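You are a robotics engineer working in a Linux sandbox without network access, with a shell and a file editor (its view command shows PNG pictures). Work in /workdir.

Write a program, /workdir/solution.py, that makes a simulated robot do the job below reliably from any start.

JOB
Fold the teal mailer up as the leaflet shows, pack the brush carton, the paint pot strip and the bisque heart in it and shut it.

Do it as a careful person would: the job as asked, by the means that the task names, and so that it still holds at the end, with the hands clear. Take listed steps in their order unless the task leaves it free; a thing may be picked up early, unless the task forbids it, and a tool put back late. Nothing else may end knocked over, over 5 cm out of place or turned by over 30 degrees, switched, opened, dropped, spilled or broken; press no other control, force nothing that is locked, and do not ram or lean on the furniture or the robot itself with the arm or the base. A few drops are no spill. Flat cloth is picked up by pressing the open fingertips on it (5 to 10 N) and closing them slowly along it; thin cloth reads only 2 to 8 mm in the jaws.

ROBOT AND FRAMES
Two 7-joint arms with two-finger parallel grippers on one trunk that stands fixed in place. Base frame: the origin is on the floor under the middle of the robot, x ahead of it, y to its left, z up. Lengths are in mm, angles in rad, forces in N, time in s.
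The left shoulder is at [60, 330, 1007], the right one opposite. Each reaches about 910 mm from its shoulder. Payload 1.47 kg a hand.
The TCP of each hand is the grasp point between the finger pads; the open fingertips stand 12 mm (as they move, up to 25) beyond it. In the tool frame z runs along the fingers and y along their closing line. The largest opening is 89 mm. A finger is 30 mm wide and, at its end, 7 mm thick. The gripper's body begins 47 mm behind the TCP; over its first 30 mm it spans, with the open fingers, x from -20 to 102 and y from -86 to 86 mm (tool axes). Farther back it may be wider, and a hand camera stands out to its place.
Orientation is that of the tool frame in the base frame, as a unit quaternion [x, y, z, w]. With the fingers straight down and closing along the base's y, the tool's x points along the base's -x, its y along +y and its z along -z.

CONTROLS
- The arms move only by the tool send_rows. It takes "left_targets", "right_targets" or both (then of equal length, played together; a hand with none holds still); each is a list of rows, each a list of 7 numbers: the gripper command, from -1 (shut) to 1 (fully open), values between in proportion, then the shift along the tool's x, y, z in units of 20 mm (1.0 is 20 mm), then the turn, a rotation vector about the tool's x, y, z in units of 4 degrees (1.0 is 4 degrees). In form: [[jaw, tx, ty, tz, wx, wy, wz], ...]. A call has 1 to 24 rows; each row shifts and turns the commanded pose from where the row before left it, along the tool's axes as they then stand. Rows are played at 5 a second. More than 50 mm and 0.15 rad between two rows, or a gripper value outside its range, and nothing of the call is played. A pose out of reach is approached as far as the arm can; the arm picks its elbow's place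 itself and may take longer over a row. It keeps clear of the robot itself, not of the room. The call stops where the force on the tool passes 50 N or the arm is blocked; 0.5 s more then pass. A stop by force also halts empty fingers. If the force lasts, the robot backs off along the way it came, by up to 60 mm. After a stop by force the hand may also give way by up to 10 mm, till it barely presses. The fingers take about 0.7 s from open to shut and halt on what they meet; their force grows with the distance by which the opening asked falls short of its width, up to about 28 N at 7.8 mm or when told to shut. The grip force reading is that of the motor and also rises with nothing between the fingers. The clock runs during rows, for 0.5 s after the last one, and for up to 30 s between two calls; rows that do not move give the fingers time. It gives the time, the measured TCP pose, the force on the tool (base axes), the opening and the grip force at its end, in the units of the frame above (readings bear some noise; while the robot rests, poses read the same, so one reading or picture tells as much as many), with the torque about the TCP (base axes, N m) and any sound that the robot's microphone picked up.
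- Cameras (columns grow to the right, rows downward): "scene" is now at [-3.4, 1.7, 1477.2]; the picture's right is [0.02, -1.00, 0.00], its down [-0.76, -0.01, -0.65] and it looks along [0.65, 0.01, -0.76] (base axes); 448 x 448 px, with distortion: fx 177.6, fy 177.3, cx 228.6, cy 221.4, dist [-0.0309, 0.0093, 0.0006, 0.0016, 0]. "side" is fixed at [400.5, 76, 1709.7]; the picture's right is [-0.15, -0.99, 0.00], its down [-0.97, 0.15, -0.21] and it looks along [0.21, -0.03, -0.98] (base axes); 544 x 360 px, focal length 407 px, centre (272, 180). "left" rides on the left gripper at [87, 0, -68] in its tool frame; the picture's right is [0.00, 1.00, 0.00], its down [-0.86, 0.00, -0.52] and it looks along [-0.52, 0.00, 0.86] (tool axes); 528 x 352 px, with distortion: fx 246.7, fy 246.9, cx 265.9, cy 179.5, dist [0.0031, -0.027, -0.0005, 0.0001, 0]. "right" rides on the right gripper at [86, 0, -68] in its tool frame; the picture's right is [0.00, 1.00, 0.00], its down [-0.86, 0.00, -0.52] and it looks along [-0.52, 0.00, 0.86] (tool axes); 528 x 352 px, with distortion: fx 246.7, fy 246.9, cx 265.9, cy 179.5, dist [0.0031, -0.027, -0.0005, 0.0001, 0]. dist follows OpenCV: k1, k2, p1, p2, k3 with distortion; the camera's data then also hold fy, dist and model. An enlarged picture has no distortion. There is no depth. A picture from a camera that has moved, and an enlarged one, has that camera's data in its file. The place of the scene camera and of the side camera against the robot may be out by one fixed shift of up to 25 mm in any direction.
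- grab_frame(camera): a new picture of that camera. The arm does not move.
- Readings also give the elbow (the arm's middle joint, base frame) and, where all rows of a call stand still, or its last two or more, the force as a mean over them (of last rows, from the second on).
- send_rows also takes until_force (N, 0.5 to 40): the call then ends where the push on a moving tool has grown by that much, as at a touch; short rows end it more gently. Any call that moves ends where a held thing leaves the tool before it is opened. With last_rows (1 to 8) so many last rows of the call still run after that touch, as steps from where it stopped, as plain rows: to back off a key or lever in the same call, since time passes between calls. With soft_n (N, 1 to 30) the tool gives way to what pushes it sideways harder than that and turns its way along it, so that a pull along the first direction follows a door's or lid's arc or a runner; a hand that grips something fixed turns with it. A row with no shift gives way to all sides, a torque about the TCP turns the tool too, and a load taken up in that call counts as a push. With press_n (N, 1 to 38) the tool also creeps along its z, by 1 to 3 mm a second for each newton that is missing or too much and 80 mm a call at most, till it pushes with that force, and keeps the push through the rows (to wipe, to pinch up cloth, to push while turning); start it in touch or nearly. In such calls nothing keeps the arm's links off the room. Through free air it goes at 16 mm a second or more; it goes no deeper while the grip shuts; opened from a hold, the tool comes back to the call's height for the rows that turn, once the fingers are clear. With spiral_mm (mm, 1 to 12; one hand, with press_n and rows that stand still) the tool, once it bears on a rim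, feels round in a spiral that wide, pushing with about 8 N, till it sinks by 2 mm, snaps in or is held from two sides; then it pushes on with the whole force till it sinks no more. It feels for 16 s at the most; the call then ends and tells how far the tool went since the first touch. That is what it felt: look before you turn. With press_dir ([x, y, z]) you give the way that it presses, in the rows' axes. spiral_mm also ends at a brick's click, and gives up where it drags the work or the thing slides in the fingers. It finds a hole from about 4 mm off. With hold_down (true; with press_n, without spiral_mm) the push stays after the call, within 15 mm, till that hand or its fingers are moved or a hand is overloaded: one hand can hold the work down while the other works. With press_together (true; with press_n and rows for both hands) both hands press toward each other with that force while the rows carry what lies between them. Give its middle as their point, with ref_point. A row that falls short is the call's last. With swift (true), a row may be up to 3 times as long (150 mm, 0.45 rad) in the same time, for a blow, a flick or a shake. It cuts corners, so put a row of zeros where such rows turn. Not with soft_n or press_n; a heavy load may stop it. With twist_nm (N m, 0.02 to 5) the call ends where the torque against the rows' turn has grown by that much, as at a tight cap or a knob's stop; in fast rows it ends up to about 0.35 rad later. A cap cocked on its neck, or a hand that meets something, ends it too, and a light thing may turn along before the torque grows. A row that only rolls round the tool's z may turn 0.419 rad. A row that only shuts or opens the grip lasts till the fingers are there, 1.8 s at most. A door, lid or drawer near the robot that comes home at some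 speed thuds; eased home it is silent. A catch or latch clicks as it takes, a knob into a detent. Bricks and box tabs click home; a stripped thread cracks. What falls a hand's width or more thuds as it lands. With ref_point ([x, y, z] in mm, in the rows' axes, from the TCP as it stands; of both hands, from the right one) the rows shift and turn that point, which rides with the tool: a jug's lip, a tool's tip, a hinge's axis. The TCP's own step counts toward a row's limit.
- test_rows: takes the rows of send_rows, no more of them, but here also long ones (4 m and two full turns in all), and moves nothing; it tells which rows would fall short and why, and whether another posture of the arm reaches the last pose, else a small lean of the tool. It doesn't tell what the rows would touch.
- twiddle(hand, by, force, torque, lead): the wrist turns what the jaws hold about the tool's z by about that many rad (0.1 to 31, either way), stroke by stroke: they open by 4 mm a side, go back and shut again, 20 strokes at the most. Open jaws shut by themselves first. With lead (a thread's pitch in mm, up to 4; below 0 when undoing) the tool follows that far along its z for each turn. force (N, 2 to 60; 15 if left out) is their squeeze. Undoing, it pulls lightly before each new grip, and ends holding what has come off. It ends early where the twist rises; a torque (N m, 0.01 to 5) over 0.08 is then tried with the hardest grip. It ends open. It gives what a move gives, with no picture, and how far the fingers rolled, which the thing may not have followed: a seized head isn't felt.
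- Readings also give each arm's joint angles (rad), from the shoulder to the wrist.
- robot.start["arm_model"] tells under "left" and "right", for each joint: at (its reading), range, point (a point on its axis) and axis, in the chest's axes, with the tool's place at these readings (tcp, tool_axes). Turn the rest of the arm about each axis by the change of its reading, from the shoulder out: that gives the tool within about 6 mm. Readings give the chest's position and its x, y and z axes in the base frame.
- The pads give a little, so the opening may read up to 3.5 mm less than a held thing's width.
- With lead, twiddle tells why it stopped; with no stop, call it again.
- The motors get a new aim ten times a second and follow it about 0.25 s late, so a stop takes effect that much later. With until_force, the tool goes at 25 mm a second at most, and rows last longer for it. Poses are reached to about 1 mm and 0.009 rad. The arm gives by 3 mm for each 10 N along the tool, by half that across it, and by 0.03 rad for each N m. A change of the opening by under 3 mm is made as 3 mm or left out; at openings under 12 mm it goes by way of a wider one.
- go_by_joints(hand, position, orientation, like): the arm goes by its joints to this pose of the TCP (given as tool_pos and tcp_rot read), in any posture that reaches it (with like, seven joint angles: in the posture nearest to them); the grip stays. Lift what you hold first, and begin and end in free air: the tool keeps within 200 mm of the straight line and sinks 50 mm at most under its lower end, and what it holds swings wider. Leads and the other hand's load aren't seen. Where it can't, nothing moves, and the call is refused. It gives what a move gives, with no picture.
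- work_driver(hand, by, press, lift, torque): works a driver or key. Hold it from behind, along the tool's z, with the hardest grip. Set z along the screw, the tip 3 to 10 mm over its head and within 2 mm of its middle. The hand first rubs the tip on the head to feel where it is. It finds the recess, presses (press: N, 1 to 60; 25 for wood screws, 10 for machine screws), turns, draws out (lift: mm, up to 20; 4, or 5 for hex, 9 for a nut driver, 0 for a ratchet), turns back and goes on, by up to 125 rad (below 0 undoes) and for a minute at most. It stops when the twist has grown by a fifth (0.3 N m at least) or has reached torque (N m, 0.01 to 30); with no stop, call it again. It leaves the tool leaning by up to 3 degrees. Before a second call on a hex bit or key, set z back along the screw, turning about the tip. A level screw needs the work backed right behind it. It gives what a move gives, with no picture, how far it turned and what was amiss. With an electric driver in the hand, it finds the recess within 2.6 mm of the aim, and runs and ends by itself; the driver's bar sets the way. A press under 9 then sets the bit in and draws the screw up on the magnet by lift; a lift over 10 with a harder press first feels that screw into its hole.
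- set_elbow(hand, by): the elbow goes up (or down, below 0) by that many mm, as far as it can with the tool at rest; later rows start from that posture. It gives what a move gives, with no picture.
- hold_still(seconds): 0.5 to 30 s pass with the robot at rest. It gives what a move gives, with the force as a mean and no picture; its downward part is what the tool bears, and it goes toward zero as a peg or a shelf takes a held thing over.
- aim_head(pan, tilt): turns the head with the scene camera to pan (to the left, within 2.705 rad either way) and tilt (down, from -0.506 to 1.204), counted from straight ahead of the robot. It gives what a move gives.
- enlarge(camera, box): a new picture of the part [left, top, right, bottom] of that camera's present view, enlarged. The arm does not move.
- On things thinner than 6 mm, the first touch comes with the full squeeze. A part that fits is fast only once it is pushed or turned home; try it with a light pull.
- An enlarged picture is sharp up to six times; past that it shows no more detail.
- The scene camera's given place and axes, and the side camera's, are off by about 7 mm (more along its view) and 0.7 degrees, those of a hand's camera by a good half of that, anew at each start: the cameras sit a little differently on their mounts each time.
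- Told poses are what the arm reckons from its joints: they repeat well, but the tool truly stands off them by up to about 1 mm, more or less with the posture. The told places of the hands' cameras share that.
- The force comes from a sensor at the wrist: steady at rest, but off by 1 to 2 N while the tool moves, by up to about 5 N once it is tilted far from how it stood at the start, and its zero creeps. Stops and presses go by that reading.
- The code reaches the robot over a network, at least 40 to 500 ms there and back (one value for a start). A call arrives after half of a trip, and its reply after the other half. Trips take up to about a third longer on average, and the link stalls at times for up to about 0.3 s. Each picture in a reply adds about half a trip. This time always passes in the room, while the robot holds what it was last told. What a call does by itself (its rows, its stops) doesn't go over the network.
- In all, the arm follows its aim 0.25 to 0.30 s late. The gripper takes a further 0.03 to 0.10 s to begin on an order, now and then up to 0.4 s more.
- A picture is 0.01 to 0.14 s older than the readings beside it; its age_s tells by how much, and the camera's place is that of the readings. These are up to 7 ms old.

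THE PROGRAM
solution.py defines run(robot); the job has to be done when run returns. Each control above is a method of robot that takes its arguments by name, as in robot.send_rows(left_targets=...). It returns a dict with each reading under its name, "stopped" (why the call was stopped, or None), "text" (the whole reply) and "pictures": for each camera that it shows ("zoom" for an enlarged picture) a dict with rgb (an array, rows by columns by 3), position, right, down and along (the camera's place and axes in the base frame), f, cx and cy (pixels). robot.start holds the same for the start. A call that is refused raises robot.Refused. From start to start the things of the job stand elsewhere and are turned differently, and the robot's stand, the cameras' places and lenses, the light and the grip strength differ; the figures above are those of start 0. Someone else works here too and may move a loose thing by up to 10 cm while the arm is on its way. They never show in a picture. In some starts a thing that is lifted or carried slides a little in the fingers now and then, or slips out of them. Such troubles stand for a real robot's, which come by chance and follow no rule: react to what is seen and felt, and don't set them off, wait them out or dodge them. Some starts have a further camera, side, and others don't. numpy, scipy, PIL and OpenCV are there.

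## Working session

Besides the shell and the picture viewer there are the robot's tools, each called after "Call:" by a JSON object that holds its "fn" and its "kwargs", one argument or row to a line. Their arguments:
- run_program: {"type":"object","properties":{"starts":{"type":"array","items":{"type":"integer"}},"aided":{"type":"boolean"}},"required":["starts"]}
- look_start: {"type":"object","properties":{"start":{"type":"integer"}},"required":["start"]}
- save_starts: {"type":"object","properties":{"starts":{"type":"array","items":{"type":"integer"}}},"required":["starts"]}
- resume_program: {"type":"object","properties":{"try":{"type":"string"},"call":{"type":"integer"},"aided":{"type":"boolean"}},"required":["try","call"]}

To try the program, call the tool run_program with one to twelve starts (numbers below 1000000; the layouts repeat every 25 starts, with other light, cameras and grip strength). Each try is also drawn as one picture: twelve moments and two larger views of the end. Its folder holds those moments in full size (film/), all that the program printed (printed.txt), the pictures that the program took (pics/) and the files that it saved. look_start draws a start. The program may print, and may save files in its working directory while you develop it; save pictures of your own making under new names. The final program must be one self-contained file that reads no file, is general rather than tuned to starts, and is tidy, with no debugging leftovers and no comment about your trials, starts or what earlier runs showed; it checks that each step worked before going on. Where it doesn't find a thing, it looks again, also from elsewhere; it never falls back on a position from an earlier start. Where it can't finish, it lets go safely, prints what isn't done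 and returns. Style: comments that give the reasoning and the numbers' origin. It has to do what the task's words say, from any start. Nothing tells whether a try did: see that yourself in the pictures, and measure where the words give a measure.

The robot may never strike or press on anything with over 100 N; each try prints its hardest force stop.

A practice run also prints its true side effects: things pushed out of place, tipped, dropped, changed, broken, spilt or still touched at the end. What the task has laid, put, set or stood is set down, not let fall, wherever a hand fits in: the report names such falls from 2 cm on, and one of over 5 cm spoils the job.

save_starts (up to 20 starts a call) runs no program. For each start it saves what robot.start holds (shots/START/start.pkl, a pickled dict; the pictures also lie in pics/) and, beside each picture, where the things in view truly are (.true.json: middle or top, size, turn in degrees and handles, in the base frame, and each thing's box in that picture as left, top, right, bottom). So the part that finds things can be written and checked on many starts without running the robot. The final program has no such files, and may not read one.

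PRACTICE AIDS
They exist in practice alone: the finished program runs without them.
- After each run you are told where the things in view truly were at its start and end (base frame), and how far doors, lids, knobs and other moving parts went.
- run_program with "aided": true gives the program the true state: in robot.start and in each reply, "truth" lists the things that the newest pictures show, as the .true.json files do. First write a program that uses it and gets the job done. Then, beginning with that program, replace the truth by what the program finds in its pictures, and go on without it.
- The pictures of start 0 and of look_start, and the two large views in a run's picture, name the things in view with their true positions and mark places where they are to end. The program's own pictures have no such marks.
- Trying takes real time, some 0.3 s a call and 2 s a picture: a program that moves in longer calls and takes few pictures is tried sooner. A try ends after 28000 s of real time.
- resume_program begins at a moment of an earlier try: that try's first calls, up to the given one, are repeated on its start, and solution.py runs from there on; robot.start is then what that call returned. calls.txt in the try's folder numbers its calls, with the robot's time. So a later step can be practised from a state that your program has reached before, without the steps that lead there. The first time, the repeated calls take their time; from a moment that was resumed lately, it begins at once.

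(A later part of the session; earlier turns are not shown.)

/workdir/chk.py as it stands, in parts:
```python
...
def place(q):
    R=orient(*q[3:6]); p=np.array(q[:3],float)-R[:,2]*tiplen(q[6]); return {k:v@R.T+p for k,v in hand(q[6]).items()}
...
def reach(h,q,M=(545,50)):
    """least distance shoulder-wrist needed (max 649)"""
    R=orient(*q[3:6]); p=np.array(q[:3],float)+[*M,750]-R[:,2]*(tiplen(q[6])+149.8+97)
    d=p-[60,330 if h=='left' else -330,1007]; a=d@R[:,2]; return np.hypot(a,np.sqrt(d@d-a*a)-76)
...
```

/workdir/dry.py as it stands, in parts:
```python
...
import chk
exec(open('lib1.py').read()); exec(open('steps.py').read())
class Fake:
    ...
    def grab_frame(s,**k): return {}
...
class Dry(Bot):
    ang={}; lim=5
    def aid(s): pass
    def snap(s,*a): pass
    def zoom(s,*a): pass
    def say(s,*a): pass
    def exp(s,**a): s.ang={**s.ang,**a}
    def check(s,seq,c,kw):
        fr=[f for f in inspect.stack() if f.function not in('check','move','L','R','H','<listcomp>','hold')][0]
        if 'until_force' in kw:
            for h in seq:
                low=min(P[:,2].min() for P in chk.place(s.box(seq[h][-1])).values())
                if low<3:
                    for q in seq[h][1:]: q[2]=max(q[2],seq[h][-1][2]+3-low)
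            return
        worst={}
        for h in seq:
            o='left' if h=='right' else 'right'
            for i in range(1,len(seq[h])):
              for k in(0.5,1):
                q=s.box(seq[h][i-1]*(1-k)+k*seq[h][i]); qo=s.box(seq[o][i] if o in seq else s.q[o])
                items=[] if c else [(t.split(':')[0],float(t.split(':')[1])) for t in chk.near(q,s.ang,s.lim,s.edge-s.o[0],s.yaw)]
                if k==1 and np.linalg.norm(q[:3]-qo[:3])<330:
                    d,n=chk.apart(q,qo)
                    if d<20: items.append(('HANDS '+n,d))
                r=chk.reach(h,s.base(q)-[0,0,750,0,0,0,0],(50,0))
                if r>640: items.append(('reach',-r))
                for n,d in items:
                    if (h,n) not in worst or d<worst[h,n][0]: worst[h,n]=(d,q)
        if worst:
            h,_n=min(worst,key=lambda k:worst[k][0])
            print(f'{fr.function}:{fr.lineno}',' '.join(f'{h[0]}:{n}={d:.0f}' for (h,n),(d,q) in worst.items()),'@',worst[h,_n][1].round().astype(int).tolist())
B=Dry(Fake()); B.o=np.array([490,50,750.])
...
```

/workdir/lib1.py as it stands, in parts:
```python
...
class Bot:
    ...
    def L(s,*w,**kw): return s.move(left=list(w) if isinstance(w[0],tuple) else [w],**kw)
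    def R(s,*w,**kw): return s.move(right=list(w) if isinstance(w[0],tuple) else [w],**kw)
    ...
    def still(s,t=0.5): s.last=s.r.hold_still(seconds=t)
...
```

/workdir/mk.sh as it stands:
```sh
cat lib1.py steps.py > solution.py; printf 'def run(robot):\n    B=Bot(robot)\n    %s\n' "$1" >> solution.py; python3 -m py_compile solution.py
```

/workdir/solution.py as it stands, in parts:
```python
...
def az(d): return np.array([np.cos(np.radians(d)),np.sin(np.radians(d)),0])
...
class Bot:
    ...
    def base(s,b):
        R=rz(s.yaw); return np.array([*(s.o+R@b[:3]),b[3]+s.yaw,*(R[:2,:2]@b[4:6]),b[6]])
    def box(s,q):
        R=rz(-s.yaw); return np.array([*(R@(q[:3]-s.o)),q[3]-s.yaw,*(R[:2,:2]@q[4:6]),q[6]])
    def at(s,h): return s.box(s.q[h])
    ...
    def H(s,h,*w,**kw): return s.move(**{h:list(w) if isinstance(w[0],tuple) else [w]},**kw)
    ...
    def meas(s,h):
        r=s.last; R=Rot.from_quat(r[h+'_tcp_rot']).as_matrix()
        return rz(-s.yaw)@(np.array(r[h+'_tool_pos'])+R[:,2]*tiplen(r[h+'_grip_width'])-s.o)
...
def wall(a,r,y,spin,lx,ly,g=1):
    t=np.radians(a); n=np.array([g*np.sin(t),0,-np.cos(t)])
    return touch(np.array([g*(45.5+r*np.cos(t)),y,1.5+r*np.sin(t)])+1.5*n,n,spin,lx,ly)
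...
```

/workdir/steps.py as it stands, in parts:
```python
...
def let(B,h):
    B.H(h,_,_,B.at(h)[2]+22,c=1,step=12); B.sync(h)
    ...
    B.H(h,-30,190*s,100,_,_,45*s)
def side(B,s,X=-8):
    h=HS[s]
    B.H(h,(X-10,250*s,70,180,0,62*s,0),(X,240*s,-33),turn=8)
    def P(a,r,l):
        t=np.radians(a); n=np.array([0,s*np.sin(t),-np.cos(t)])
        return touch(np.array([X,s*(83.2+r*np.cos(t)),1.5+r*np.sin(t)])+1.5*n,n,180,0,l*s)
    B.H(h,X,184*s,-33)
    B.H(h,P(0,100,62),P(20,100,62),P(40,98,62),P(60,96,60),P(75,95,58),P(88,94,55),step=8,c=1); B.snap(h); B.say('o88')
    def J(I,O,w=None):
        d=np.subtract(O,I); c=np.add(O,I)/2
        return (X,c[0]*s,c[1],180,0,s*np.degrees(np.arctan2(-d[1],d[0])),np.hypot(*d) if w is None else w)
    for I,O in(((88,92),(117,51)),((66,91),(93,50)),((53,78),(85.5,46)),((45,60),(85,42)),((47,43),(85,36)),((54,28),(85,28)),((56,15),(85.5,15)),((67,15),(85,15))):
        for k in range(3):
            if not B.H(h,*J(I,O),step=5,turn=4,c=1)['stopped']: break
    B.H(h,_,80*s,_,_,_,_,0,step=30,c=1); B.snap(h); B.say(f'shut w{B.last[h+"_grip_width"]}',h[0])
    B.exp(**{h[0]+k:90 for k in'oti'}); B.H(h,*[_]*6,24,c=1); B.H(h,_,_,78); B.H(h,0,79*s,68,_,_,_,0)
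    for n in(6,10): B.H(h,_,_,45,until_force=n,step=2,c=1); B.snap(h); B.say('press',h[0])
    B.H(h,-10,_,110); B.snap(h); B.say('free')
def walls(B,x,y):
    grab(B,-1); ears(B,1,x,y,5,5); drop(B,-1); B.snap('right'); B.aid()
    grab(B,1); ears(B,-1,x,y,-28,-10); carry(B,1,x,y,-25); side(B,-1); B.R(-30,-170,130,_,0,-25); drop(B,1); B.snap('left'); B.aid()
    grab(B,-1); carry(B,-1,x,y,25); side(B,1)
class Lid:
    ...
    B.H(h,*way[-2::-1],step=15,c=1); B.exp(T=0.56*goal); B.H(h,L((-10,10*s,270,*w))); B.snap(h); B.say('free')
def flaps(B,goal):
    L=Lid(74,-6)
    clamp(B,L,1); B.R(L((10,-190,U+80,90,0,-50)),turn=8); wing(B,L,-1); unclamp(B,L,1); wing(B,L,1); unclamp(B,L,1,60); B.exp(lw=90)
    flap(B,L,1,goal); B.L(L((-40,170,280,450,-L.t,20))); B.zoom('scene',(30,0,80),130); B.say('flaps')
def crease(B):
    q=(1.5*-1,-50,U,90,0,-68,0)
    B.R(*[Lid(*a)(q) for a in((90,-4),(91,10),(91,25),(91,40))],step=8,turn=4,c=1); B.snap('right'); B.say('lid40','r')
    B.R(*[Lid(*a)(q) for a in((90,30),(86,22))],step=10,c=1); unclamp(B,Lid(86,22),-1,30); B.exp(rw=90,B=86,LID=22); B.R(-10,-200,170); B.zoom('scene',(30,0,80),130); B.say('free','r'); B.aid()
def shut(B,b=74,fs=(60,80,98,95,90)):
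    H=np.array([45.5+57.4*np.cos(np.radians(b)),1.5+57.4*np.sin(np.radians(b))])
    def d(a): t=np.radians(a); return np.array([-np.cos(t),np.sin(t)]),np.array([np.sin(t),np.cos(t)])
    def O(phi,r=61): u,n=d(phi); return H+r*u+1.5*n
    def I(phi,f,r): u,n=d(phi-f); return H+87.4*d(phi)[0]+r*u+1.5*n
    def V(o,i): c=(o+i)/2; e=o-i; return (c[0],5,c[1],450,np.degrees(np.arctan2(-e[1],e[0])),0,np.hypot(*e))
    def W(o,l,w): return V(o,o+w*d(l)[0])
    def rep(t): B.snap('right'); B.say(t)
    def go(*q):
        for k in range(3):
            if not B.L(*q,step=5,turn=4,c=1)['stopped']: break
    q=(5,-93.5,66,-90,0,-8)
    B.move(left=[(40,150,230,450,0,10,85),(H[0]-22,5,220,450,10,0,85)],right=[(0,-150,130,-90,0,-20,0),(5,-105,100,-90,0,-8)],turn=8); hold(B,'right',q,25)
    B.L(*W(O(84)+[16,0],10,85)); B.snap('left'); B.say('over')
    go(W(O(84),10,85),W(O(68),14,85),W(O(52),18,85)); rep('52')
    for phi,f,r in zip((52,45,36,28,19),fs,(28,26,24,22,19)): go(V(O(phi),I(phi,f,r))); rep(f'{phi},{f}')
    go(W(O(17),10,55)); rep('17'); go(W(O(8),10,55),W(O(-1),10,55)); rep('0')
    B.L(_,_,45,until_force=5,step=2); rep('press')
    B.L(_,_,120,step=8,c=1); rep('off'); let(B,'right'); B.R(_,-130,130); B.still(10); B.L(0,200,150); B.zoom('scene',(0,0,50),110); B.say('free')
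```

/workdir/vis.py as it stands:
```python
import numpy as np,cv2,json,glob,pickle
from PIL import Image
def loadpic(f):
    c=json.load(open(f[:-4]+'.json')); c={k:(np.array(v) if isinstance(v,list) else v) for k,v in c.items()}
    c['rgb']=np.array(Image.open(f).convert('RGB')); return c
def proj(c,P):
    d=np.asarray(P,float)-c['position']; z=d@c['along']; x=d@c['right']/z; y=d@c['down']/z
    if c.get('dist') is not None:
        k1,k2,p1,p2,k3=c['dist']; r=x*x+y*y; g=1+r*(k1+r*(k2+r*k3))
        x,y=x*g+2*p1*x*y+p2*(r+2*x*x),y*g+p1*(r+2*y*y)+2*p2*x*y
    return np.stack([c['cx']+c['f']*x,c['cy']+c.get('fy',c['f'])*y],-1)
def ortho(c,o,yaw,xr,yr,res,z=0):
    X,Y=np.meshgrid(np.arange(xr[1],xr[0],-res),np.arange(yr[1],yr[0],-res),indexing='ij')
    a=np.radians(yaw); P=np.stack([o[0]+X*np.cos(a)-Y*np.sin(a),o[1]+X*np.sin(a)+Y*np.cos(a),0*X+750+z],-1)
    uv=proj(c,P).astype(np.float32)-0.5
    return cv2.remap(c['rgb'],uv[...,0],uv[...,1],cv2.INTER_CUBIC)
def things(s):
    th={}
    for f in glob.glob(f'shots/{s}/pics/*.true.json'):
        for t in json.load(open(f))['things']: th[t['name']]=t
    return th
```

View /workdir/v/m.png

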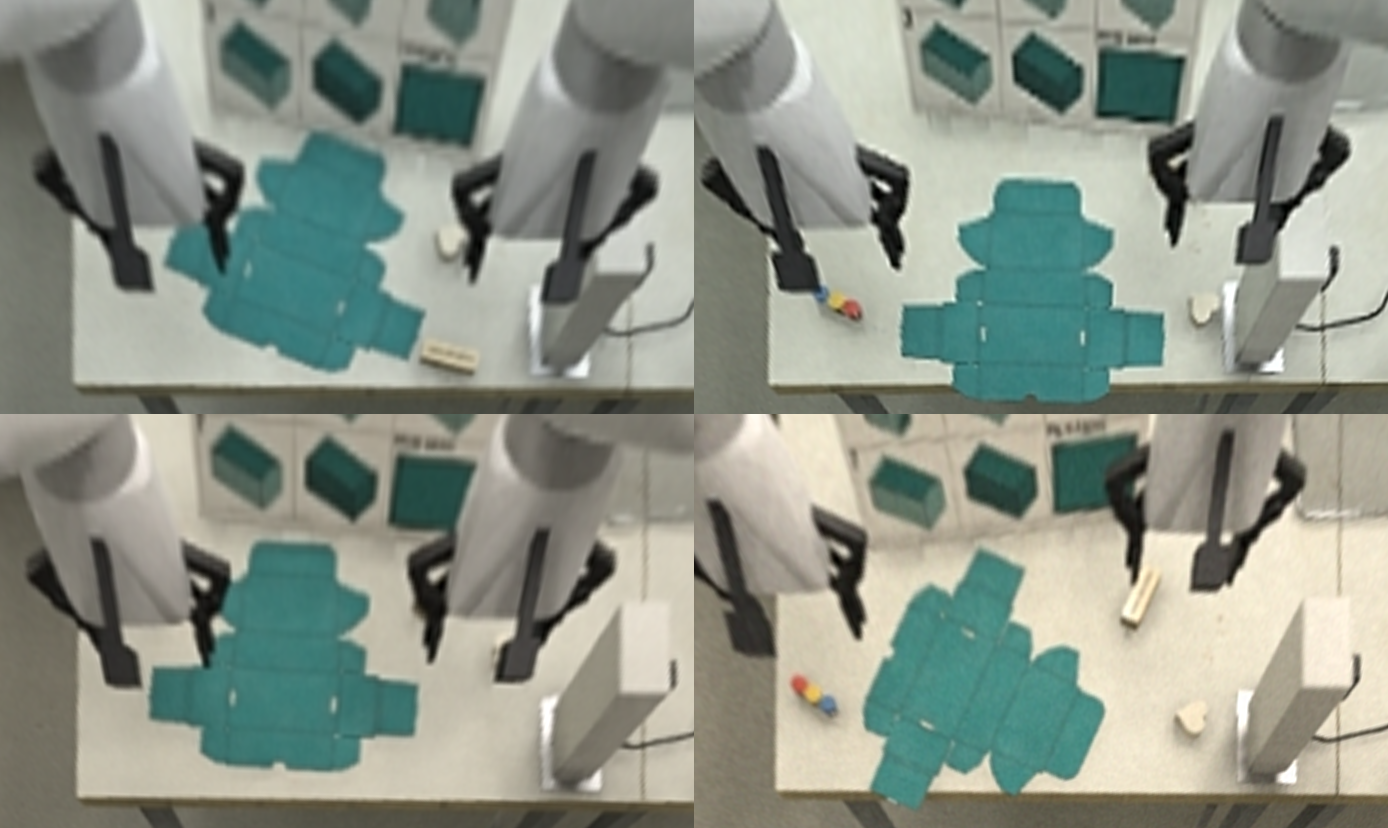

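```bash
cd /workdir
python3 - <<'E'
s=open('steps.py').read()
s=s.replace("def side(B,s,X=-8):","def side(B,s,X=-8,nudge=False):")
s=s.replace("B.H(h,_,_,78); B.H(h,0,79*s,68,_,_,_,0)\n","""B.H(h,_,_,78)
    if nudge:
        B.H(h,(0,150*s,105,180,0,30*s,0),(112,150*s),(112,102*s)); B.H(h,59,step=8,c=1); B.snap(h); B.say('nudged',h[0]); B.H(h,80,c=1,step=8); B.exp(B=87)
        B.H(h,(_,150*s),(0,_),(0,79*s,85,180,0,0)); B.snap(h); B.say('back')
    B.H(h,0,79*s,68,_,_,_,0)
""")
s=s.replace("side(B,-1);","side(B,-1,nudge=True);")
s+='''
def item(B,h,name,turn,lean,w,goal):
    keep=B.o,B.yaw
    t={t['name']:t for t in B.r.grab_frame(camera='side')['truth']+B.r.grab_frame(camera='scene')['truth']+B.r.grab_frame(camera=h)['truth']}[name] if hasattr(B,'cams') and B.cams else dict(zip(('centre','yaw'),{'b':((738,-177),134),'p':((717,236),-71),'i':((645,-281),4)}[name[0] if name[1]!='i' else 'i']))
    p=np.array([*t['centre'][:2],750.]); s=t['yaw']+turn; l=lean*az(s)[:2]
    def G(z,w): return tuple(B.box(np.array([p[0],p[1],750+z,s,*l,w])))
    B.H(h,G(110,w),turn=8); B.snap(h); B.H(h,G(30,w)); B.snap(h); B.H(h,G(5+lean/5,w),step=8); B.H(h,G(5+lean/5,0)[:6]+(w-20,),step=30); B.say(f'picked w{B.last[h+"_grip_width"]} f{B.last[h+"_gripper_force"]}',h[0])
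    wh=B.last[h+'_grip_width']; z0=B.meas(h)[2]; dz=z0-B.at(h)[2]
    B.H(h,_,_,85-dz); B.H(h,(-10,(170 if h=='left' else -170),85-dz,180,-lean,0),(goal[0],goal[1]),turn=8); B.snap(h); B.say(f'over w{B.last[h+"_grip_width"]}',h[0])
    B.H(h,_,_,goal[2]+z0+8-dz,step=12,c=1); B.H(h,_,_,goal[2]+z0-3-dz,until_force=3,step=2,c=1); B.say('down',h[0])
    B.H(h,*[_]*6,min(88.8,wh+8),step=30,c=1); B.H(h,_,_,90,step=12,c=1); B.snap(h); B.H(h,-10,(190 if h=='left' else -190),110)
def pack(B):
    item(B,'right','brush carton',-90,0,88.8,(-13,0,3))
    item(B,'left','paint pot strip',270,12,88.8,(19,0,3))
    item(B,'right','bisque heart',90,0,70,(1,0,19))
    B.zoom('scene',(0,0,30),110); B.say('packed')
'''
open('steps.py','w').write(s)
s=open('dry.py').read()
s=s.replace("                r=chk.reach(","""                if h=='right':
                    P=np.vstack(list(chk.place(s.base(q)).values())); lo=np.array([s.edge+35,s.yc-470,750]); hi=np.array([s.edge+135,s.yc-360,925]); d=np.linalg.norm(np.maximum(np.maximum(lo-P,P-hi),0),axis=1).min()
                    if d<40: items.append(('POST',d))
                r=chk.reach(""").replace("ang={}; lim=5","ang={}; lim=5; yc=48")
open('dry.py','w').write(s)
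E
cp runs/030_start12/solution.py /tmp/s30.py; tail -4 /tmp/s30.py; tail -3 runs/031_start12/solution.py
python3 dry.py 'B.o=np.array([499,53,750.]);B.yaw=3;B.move(left=(0,130,100,180,-5,35,0),right=(-100,-40,90,0,-30,-10,0),c=1);B.exp(F=83,B=78,LID=-7);walls(B,482,85);B.exp(B=88);carry(B,-1,520,130,0);drop(B,-1);B.L(-10,190,110);pack(B)'
```

```text
    grab(B,-1); carry(B,-1,x,y,25); side(B,1)
def run(robot):
    B=Bot(robot)
    B.aid(); B.L(-20,190,120); walls(B,482,85)
def run(robot):
    B=Bot(robot)
    B.aid(); B.L(-30,260,150,_,0,25);carry(B,-1,490,130,-8);drop(B,-1);B.snap("right");B.aid();flaps(B,130);crease(B)
ear:75 l:pad-lo=4 l:pad-lt=4 l:pad-li=4 @ [25, 113, 21, 270, 0, 68, 0]
ear:71 l:pad-li=4 @ [11, 150, 21, 270, 0, 68, 0]
ear:75 l:pad-lo=4 l:pad-lt=4 l:pad-li=4 @ [-25, 113, 21, 270, 0, 68, 0]
ear:71 r:POST=34 @ [92, -102, 21, 90, 0, -68, 0]
ear:73 r:POST=37 @ [88, -102, 21, 90, 0, -68, 0]
ear:75 r:pad-ro=4 r:pad-rt=4 r:pad-ri=4 @ [25, -113, 21, 90, 0, -68, 0]
ear:71 r:pad-ri=4 @ [-39, -150, 21, 72, -21, -65, 0]
ear:74 r:POST=31 @ [-25, -97, 21, 90, 0, -68, 0]
ear:75 r:POST=31 @ [-24, -94, 21, 90, 0, -68, 0]
ear:75 r:pad-ro=4 r:POST=32 r:pad-rt=4 r:pad-ri=4 @ [-25, -113, 21, 90, 0, -68, 0]
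ears:80 r:POST=32 @ [-26, -155, 31, 90, 0, -65, 0]
side:99 r:pad-rw=4 @ [80, -114, 105, 180, 0, -30, 0]
side:102 r:pad-ro=3 r:pad-rt=1 r:pad-ri=3 @ [-2, -79, 61, 180, 0, 0, 0]
side:102 l:pad-lo=3 l:pad-lt=1 l:pad-li=3 @ [-3, 79, 61, 180, 0, 0, 0]
item:177 r:reach=-677 @ [218, -307, 110, 44, 0, 0, 89]
item:177 r:reach=-675 @ [218, -307, 97, 44, 0, 0, 89]
item:177 r:reach=-669 @ [218, -307, 27, 44, 0, 0, 89]
item:177 r:reach=-668 @ [218, -307, 5, 44, 0, 0, 69]
item:179 r:reach=-674 @ [218, -307, 85, 44, 0, 0, 69]
item:179 r:reach=-669 @ [211, -303, 85, 48, 0, 0, 69]
item:177 l:cam-T=-1 @ [167, 118, 110, 200, -10, -3, 76]
item:177 l:cam-T=-1 l:cam-LID=-1 l:cam-lw=-1 @ [197, 106, 97, 199, -11, -4, 89]
item:177 l:cam-LID=-1 l:cam-lw=-1 l:pad-table=4 @ [197, 106, 26, 199, -11, -4, 89]
item:177 l:pad-table=4 l:cam-LID=-1 l:cam-lw=-1 @ [197, 106, 7, 199, -11, -4, 79]
item:179 l:cam-LID=-1 l:cam-lw=-1 l:cam-T=-1 @ [197, 106, 20, 199, -11, -4, 69]
item:179 l:cam-T=-1 l:cam-LID=-1 l:cam-lw=-1 l:pad-lw=-1 l:back-lw=-1 l:link-T=-1 l:link-lw=1 @ [182, 111, 85, 198, -11, -4, 69]
item:177 r:POST=21 @ [125, -411, 110, 94, 0, 0, 70]
item:177 r:POST=17 @ [125, -411, 83, 94, 0, 0, 70]
item:177 r:POST=17 @ [125, -411, 27, 94, 0, 0, 70]
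item:177 r:POST=17 @ [125, -411, 5, 94, 0, 0, 60]
item:179 r:POST=17 @ [125, -411, 18, 94, 0, 0, 50]
item:179 r:POST=23 @ [119, -400, 85, 98, 0, 0, 50]
```

```bash
cd /workdir && python3 - <<'E'
s=open('steps.py').read()
s=s.replace("-90,0,88.8,(-13,0,3))","-90,0,88.8,(8,0,3))").replace("270,12,88.8,(19,0,3))","450,0,88.8,(-23,0,3))").replace("90,0,70,(1,0,19))","90,0,70,(-6,0,19))")
s=s.replace("B.H(h,(-10,(170 if h=='left' else -170),85-dz,180,-lean,0),(goal[0],goal[1]),turn=8)","B.H(h,(_,(270 if h=='left' else -270),_,270 if h=='left' else 90),(-30,_,_,180,-lean,0),(goal[0],goal[1]),turn=8)")
s=s.replace("def flaps(B,goal):\n    L=Lid(74,-6)","def flaps(B,goal):\n    L=Lid(88,-6)")
s=s.replace("def shut(B,b=74,fs=(60,80,98,95,90)):","def shut(B,b=89,fs=(60,85,108,105,98)):")
i=s.index("    B.L(*W(O(84)+[16,0],10,85))"); j=s.index("def item(")
s=s[:i]+'''    B.L(*W(O(70)+[16,0],10,85)); B.snap('left'); B.say('over')
    go(W(O(70),10,85),W(O(60),14,85),W(O(52),18,85)); rep('52')
    for phi,f,r in zip((52,47,41,33,24),fs,(28,26,24,22,19)): go(V(O(phi),I(phi,f,r))); rep(f'{phi},{f}')
    go(W(O(22),22,55)); rep('22'); go(W(O(14),22,55),W(O(5),22,55)); rep('5')
    B.L(_,_,B.at('left')[2]-10,until_force=3,step=1); rep('press'); B.exp(LID=90,T=90); B.still(2); rep('dwell')
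    B.L(_,_,120,step=8,c=1); rep('off'); let(B,'right'); B.R(_,-130,130); B.still(10); B.L(0,200,150); B.zoom('scene',(0,0,50),110); B.say('free')
'''+s[j:]
s=s.replace("(H[0]-22,5,220,450,10,0,85)","(H[0]-40,5,220,450,10,0,85)")
s=s.replace("((90,-4),(91,10),(91,25),(91,40))","((90,-4),(90,10),(90,25),(90,40))").replace("((90,30),(86,22))","((90,30),(89,22))").replace("Lid(86,22)","Lid(89,22)").replace("B=86,LID=22","B=89,LID=22")
open('steps.py','w').write(s)
E
python3 dry.py 'B.o=np.array([500,110,750.]);B.yaw=0;B.move(left=(-30,260,150,180,0,25,0),right=(-45,-170,130,20,0,-30,0),c=1);B.exp(F=90,B=88,LID=-7,**{a+b:90 for a in "lr" for b in("fe","be","o","t","i")});pack(B);B.L(-30,260,150,_,0,25);flaps(B,110);crease(B);shut(B)' | grep -v reach; python3 - <<'E'
import numpy as np
# flap tip against the front wall's top edge on the planned closing path
H=np.array([46.5,58.9])
for phi,f in((52,60),(47,85),(41,108),(37,106),(33,105),(28,101),(24,98)):
    d=lambda a:np.array([-np.cos(np.radians(a)),np.sin(np.radians(a))])
    t=H+87.4*d(phi)+48.7*d(phi-f); print(phi,f,t.round(1))
E
```

```text
item:176 r:POST=21 @ [145, -391, 110, 94, 0, 0, 70]
item:176 r:POST=17 @ [145, -391, 83, 94, 0, 0, 70]
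item:176 r:POST=17 @ [145, -391, 27, 94, 0, 0, 70]
item:176 r:POST=17 @ [145, -391, 5, 94, 0, 0, 60]
item:178 r:POST=17 @ [145, -391, 18, 94, 0, 0, 50]
item:178 r:POST=32 @ [145, -376, 85, 94, 0, 0, 50]
wing:127 r:POST=7 @ [84, -145, 103, 85, 4, -68, 0]
wing:128 r:POST=13 @ [61, -101, 102, 85, 4, -68, 0]
wing:129 r:POST=19 @ [40, -95, 97, 85, 4, -68, 0]
wing:129 r:POST=33 @ [35, -80, 98, 85, 4, -68, 17]
wing:132 r:POST=36 @ [44, -77, 97, 85, 4, -68, 33]
unclamp:120 r:POST=0 @ [24, -140, 117, 104, -10, -69, 30]
crease:151 r:POST=5 @ [19, -150, 126, 104, -10, -69, 30]
shut:164 r:POST=31 @ [-10, -199, 169, 101, -10, -68, 30]
shut:165 l:pad-T=5 @ [1, 5, 124, 450, 10, 0, 85]
52 60 [-55.5 121. ]
47 85 [-51.5  92.8]
41 108 [-38.5  71.4]
37 106 [-40.8  66. ]
33 105 [-41.8  60.2]
28 101 [-44.9  53.4]
24 98 [-46.8  47.6]
```

```bash
cd /workdir && sed -i 's/fs=(60,85,108,105,98)/fs=(60,88,114,113,104)/' steps.py && python3 dry.py 'B.o=np.array([500,135,750.]);B.yaw=-8;B.move(left=(-30,260,150,180,0,25,0),right=(-45,-170,130,20,0,-30,0),c=1);B.exp(F=90,B=88,LID=-7,**{a+b:90 for a in "lr" for b in("fe","be","o","t","i")});pack(B);B.L(-30,260,150,_,0,25);flaps(B,110);crease(B);shut(B)' | grep -v "reach\|item.*POST"; bash mk.sh 'B.aid(); B.L(-20,190,120); walls(B,482,85); B.L(-30,260,150,_,0,25); carry(B,-1,500,135,-8); drop(B,-1); B.snap("right"); B.aid(); pack(B); B.aid(); B.L(-30,260,150,_,0,25); flaps(B,110); crease(B); shut(B)'
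```

```text
wing:127 r:POST=0 @ [84, -145, 103, 85, 4, -68, 0]
wing:128 r:POST=28 @ [80, -101, 100, 85, 4, -68, 0]
wing:129 r:POST=39 @ [40, -95, 97, 85, 4, -68, 0]
unclamp:120 r:POST=26 @ [24, -140, 117, 104, -10, -69, 30]
crease:151 r:POST=32 @ [19, -150, 126, 104, -10, -69, 30]
shut:165 l:pad-T=5 @ [1, 5, 124, 450, 10, 0, 85]
```

```bash
cd /workdir && python3 - <<'E'
from vis import *
import cv2
ims=[]
for s,cam in((12,'scene'),(12,'side'),(12,'right'),(22,'right')):
    c=loadpic(f'shots/{s}/pics/000_{cam}.png'); T=things(s); p=np.array(T['drying fan plug']['centre']); print(T['drying fan plug'])
    k=5; uv=proj(c,p+[0,50,-30]); x0,y0=np.clip((uv-70).astype(int),0,np.array(c['rgb'].shape[1::-1])-140)
    im=cv2.resize(c['rgb'][y0:y0+140,x0:x0+140],None,fx=k,fy=k,interpolation=cv2.INTER_CUBIC)
    for z,col in((750,(255,0,0)),(925,(0,0,255))):
        P=np.array([(p[0]+a,p[1]+b,z) for a,b in((-50,0),(50,0),(50,110),(-50,110))]); cv2.polylines(im,[((proj(c,P)-[x0,y0])*k).astype(np.int32)],True,col,1)
    ims.append(im)
Image.fromarray(np.vstack([np.hstack(ims[:2]),np.hstack(ims[2:])])).save('v/m.png')
E
```

```text
{'name': 'drying fan plug', 'centre': [515.0, -422.0, 865.0], 'size': [36.0, 40.0, 43.0], 'yaw': 0.0, 'tilt': 90, 'foot_top_z': [845.0, 885.0]}
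{'name': 'drying fan plug', 'centre': [515.0, -422.0, 865.0], 'size': [36.0, 40.0, 43.0], 'yaw': 0.0, 'tilt': 90, 'foot_top_z': [845.0, 885.0]}
{'name': 'drying fan plug', 'centre': [515.0, -422.0, 865.0], 'size': [36.0, 40.0, 43.0], 'yaw': 0.0, 'tilt': 90, 'foot_top_z': [845.0, 885.0]}
{'name': 'drying fan plug', 'centre': [515.0, -322.0, 865.0], 'size': [36.0, 40.0, 43.0], 'yaw': 0.0, 'tilt': 90, 'foot_top_z': [845.0, 885.0]}
```

View /workdir/v/m.png

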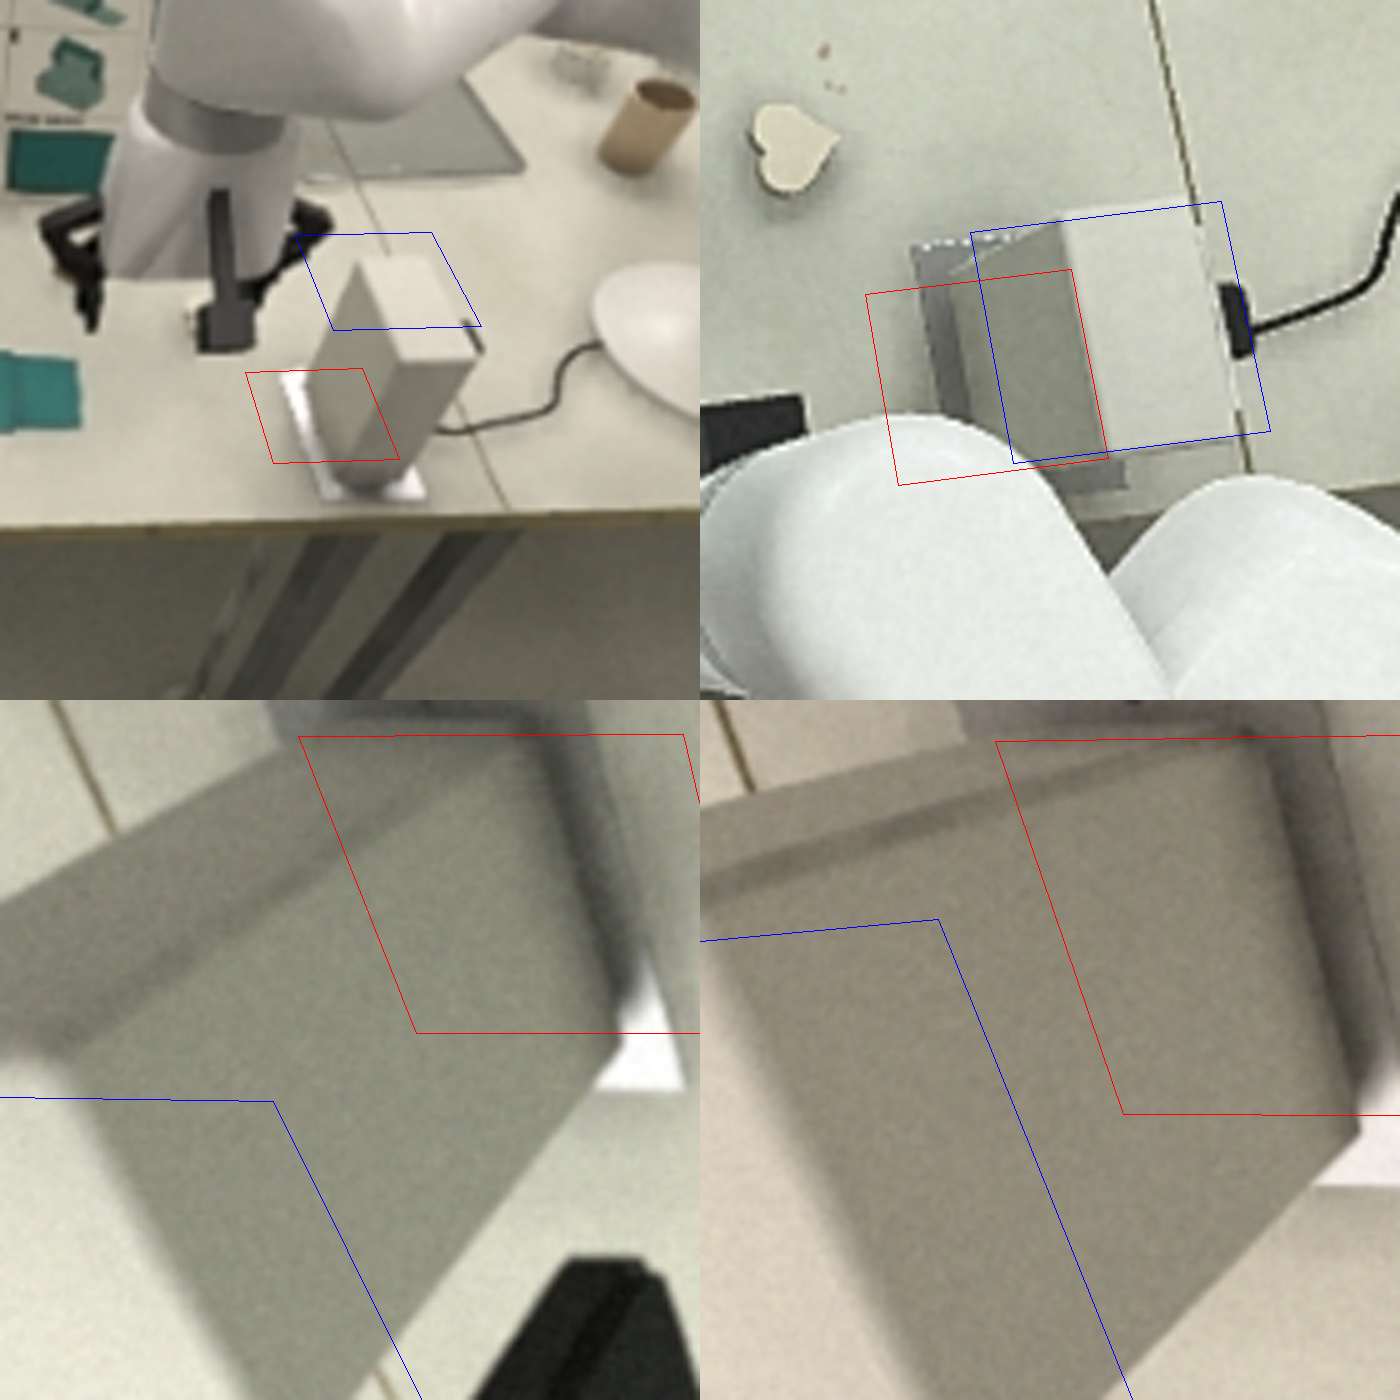

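```bash
cd /workdir && sed -i 's/s.yc-360,925/s.yc-398,925/' dry.py
```

```text
(no output)
```

Call:
{"fn": "resume_program", "kwargs": {
  "try": "runs/024_start12",
  "call": 70,
  "aided": true
}}

```text
start 12: the program ran to its end; ended at 521 s after 264 calls; force stops 0; side effects: none; picture: runs/035_start12/film.png
truly, at the start (base frame, mm): teal mailer middle [577.0, 56.0, 751.0], turned -93.0 degrees; brush carton middle [738.0, -177.0, 758.0], turned 134.0 degrees; teal mailer inside top [581.0, 56.0, 753.0], turned -93.0 degrees; paint pot strip middle [717.0, 236.0, 758.0], turned -71.0 degrees; bisque heart middle [645.0, -281.0, 758.0], turned 4.0 degrees; teal mailer left front ear middle [511.0, 159.0, 751.0], turned to -0.0 degrees (shut 90.0, open 0.0); teal mailer front wall middle [504.0, 60.0, 751.0], turned to 0.0 degrees (shut 90.0, open 0.0); teal mailer right front ear middle [499.0, -39.0, 751.0], turned to -0.0 degrees (shut 90.0, open 0.0); teal mailer right inner wall middle [568.0, -119.0, 751.0], turned to -0.0 degrees (shut 90.0, open 0.0); teal mailer left outer wall middle [584.0, 168.0, 751.0], turned to -0.0 degrees (shut 90.0, open 0.0); teal mailer left wall top middle [585.0, 200.0, 751.0], turned to -0.0 degrees (shut 90.0, open 0.0); teal mailer right wall top middle [569.0, -88.0, 751.0], turned to -0.0 degrees (shut 90.0, open 0.0); teal mailer left inner wall middle [587.0, 231.0, 751.0], turned to -0.0 degrees (shut 90.0, open 0.0); teal mailer right outer wall middle [571.0, -56.0, 751.0], turned to -0.0 degrees (shut 90.0, open 0.0); drying fan plug middle [515.0, -422.0, 865.0], turned 0.0 degrees; teal mailer left back ear middle [655.0, 151.0, 751.0], turned to 0.0 degrees (shut 90.0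, open 0.0)
truly, at the end (base frame, mm): teal mailer middle [524.0, 176.0, 751.0], turned -107.0 degrees; brush carton middle [531.0, 171.0, 761.0], turned -107.0 degrees; teal mailer inside top [528.0, 175.0, 753.0], turned -107.0 degrees; paint pot strip middle [504.0, 182.0, 761.0], turned 73.0 degrees; bisque heart middle [644.0, -281.0, 758.0], turned 4.0 degrees; teal mailer right wall top middle [501.0, 99.0, 808.0], turned to 91.4 degrees (shut 90.0, open 0.0); teal mailer right lid wing middle [586.0, 62.0, 841.0], turned to 12.9 degrees (shut 90.0, open 0.0); teal mailer right outer wall middle [500.0, 96.0, 780.0], turned to 89.5 degrees (shut 90.0, open 0.0); teal mailer right inner wall middle [503.0, 103.0, 781.0], turned to 87.8 degrees (shut 90.0, open 0.0); teal mailer right back ear middle [542.0, 87.0, 785.0], turned to 89.1 degrees (shut 90.0, open 0.0); teal mailer right front ear middle [477.0, 107.0, 778.0], turned to 89.3 degrees (shut 90.0, open 0.0); teal mailer left lid wing middle [639.0, 238.0, 841.0], turned to 12.0 degrees (shut 90.0, open 0.0); teal mailer left wall top middle [548.0, 253.0, 808.0], turned to 93.9 degrees (shut 90.0, open 0.0); teal mailer lid middle [616.0, 149.0, 839.0], turned to 0.1 degrees (shut 90.0, open 0.0); teal mailer left outer wall middle [548.0, 256.0, 780.0], turned to 89.5 degrees (shut 90.0, open 0.0); teal mailer left back ear middle [588.0, 241.0, 785.0], turned to 89.1 degrees (shut 90.0, open 0.0)
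truly, parts that move: teal mailer left front ear turns from 90 (shut) to 0 (open) degrees: -0 at the start, -4.3 to 163.7 on the way, 89.4 at the end; teal mailer front wall turns from 90 (shut) to 0 (open) degrees: 0 at the start, 0 to 93.1 on the way, 90.2 at the end; teal mailer right front ear turns from 90 (shut) to 0 (open) degrees: -0 at the start, -4.3 to 168.1 on the way, 89.3 at the end; teal mailer right inner wall turns from 90 (shut) to 0 (open) degrees: -0 at the start, -0 to 109 on the way, 87.8 at the end; teal mailer left outer wall turns from 90 (shut) to 0 (open) degrees: -0 at the start, -0.1 to 90.5 on the way, 89.5 at the end; teal mailer left wall top turns from 90 (shut) to 0 (open) degrees: -0 at the start, -0 to 100.1 on the way, 93.9 at the end; teal mailer right wall top turns from 90 (shut) to 0 (open) degrees: -0 at the start, -0.1 to 100 on the way, 91.4 at the end; teal mailer left inner wall turns from 90 (shut) to 0 (open) degrees: -0 at the start, -0 to 109.2 on the way, 85.3 at the end
o=90 lt=94 rt=91 ri=88 rw=13
free r(-9.5 -200.6 169.6) F(0.6 -0.4 0.1) M[523, 177, 751] -17 t0 T=-1 lfe=89 lbe=89 rbe=89 lo=90 ro=90 lt=94 rt=91 li=85 lw=12 rw=13
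hold r(5.6 -90.6 57.7) F(-4.8 -3.4 20.5) M[525, 177, 751] -17 t0 F=90 B=60 T=-1 rfe=91 rbe=90 ro=91 lt=94 rt=91 ri=88 rw=13
over l(1.1 4.2 124.6) F(0.1 0.2 0.6) r(5.7 -90.6 57.7) F(-4.9 -3.1 23.9) M[525, 177, 751] -17 t0 F=90 B=60 T=-1 rfe=91 rbe=90 ro=90 lt=94 rt=91 ri=88 rw=13
52 l(-30.1 4.0 121.5) F(0.2 0.2 0.5) r(5.9 -90.5 57.7) F(-4.7 -2.7 23.7) M[525, 177, 751] -17 t0 F=90 B=60 lfe=89 rfe=91 rbe=90 ro=90 lt=94 rt=91 li=85 ri=88 rw=13
52,60 l(-11.9 4.3 117.1) F(0.3 0.5 0.8) r(6.1 -90.3 57.7) F(-3.9 -2.3 24.6) M[525, 177, 751] -17 t0 F=90 B=60 rfe=91 rbe=90 ro=90 lt=94 rt=91 li=85 ri=88 rw=13
47,88 l(-13.9 4.5 106.6) F(0.1 0.4 0.5) r(6.0 -90.4 57.7) F(-3.8 -2.3 24.6) M[525, 177, 751] -17 t0 F=90 B=60 rfe=91 rbe=90 ro=90 lt=94 rt=91 li=85 ri=88 rw=13
41,114 l(-13.5 4.9 97.1) F(0.0 0.5 0.3) r(6.2 -90.4 57.7) F(-3.8 -2.3 25.1) M[525, 177, 751] -17 t0 F=90 lfe=89 rfe=91 rbe=90 ro=90 lt=94 rt=91 li=85 ri=88 rw=13
33,113 l(-17.0 4.5 90.2) F(0.2 0.4 0.5) r(6.2 -90.3 57.8) F(-3.5 -1.9 24.7) M[525, 177, 751] -17 t0 F=90 lfe=89 rfe=91 rbe=90 lo=90 ro=90 lt=94 rt=91 li=85 ri=88 rw=13
24,104 l(-22.9 4.4 81.0) F(0.4 0.2 0.6) r(6.3 -90.2 57.8) F(-3.1 -1.5 24.2) M[525, 177, 751] -17 t0 F=90 lfe=89 rfe=91 rbe=90 lo=90 ro=90 lt=94 rt=91 li=85 ri=88 rw=13
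22 l(-34.7 3.7 94.1) F(-0.1 0.2 0.6) r(6.4 -90.2 57.7) F(-3.6 -1.7 25.2) M[526, 177, 751] -17 t0 F=90 lfe=89 rfe=91 rbe=90 lo=90 ro=90 lt=94 rt=91 li=85 ri=88 rw=13
5 l(-39.4 3.8 76.0) F(0.1 0.3 0.6) r(6.5 -90.1 57.8) F(-2.9 -1.4 24.4) M[526, 178, 751] -17 t0 F=90 lfe=89 rfe=91 rbe=90 lo=90 ro=90 lt=94 rt=91 li=85 ri=88 rw=13
press l(-39.5 4.0 66.2) F(0.2 0.2 0.7) r(6.8 -90.3 57.6) F(-2.4 -1.0 24.0) M[526, 178, 751] -16 t0 F=90 lfe=89 rfe=91 rbe=90 lo=90 ro=90 lt=94 rt=91 li=85 ri=88 rw=13
dwell l(-38.9 4.2 66.6) F(0.2 0.3 0.6) r(6.9 -90.2 57.6) F(-2.3 -0.8 24.0) M[526, 178, 751] -16 t0 F=90 lfe=89 rfe=91 rbe=90 lo=90 ro=90 lt=94 rt=91 li=85 ri=88 rw=13
off l(-39.5 4.2 121.0) F(0.0 0.3 0.6) r(7.0 -90.2 57.6) F(-1.9 -0.6 23.8) M[526, 178, 751] -16 t0 F=90 B=60 lfe=89 rfe=90 rbe=90 ro=90 lt=94 rt=91 ri=88 rw=13
SHORT right 16.3 [1.672, 1.087, -1.337, 1.686, 1.241, 1.264, 1.937] [84.1, -60.9, 1133.1] []
free l(1.3 199.1 150.1) F(0.4 0.2 0.7) r(3.9 -129.2 129.5) F(0.7 1.1 0.4) M[524, 176, 751] -17 t0 rfe=89 lbe=89 rbe=89 lo=90 ro=90 lt=94 rt=91 ri=88 lw=12 rw=13
```

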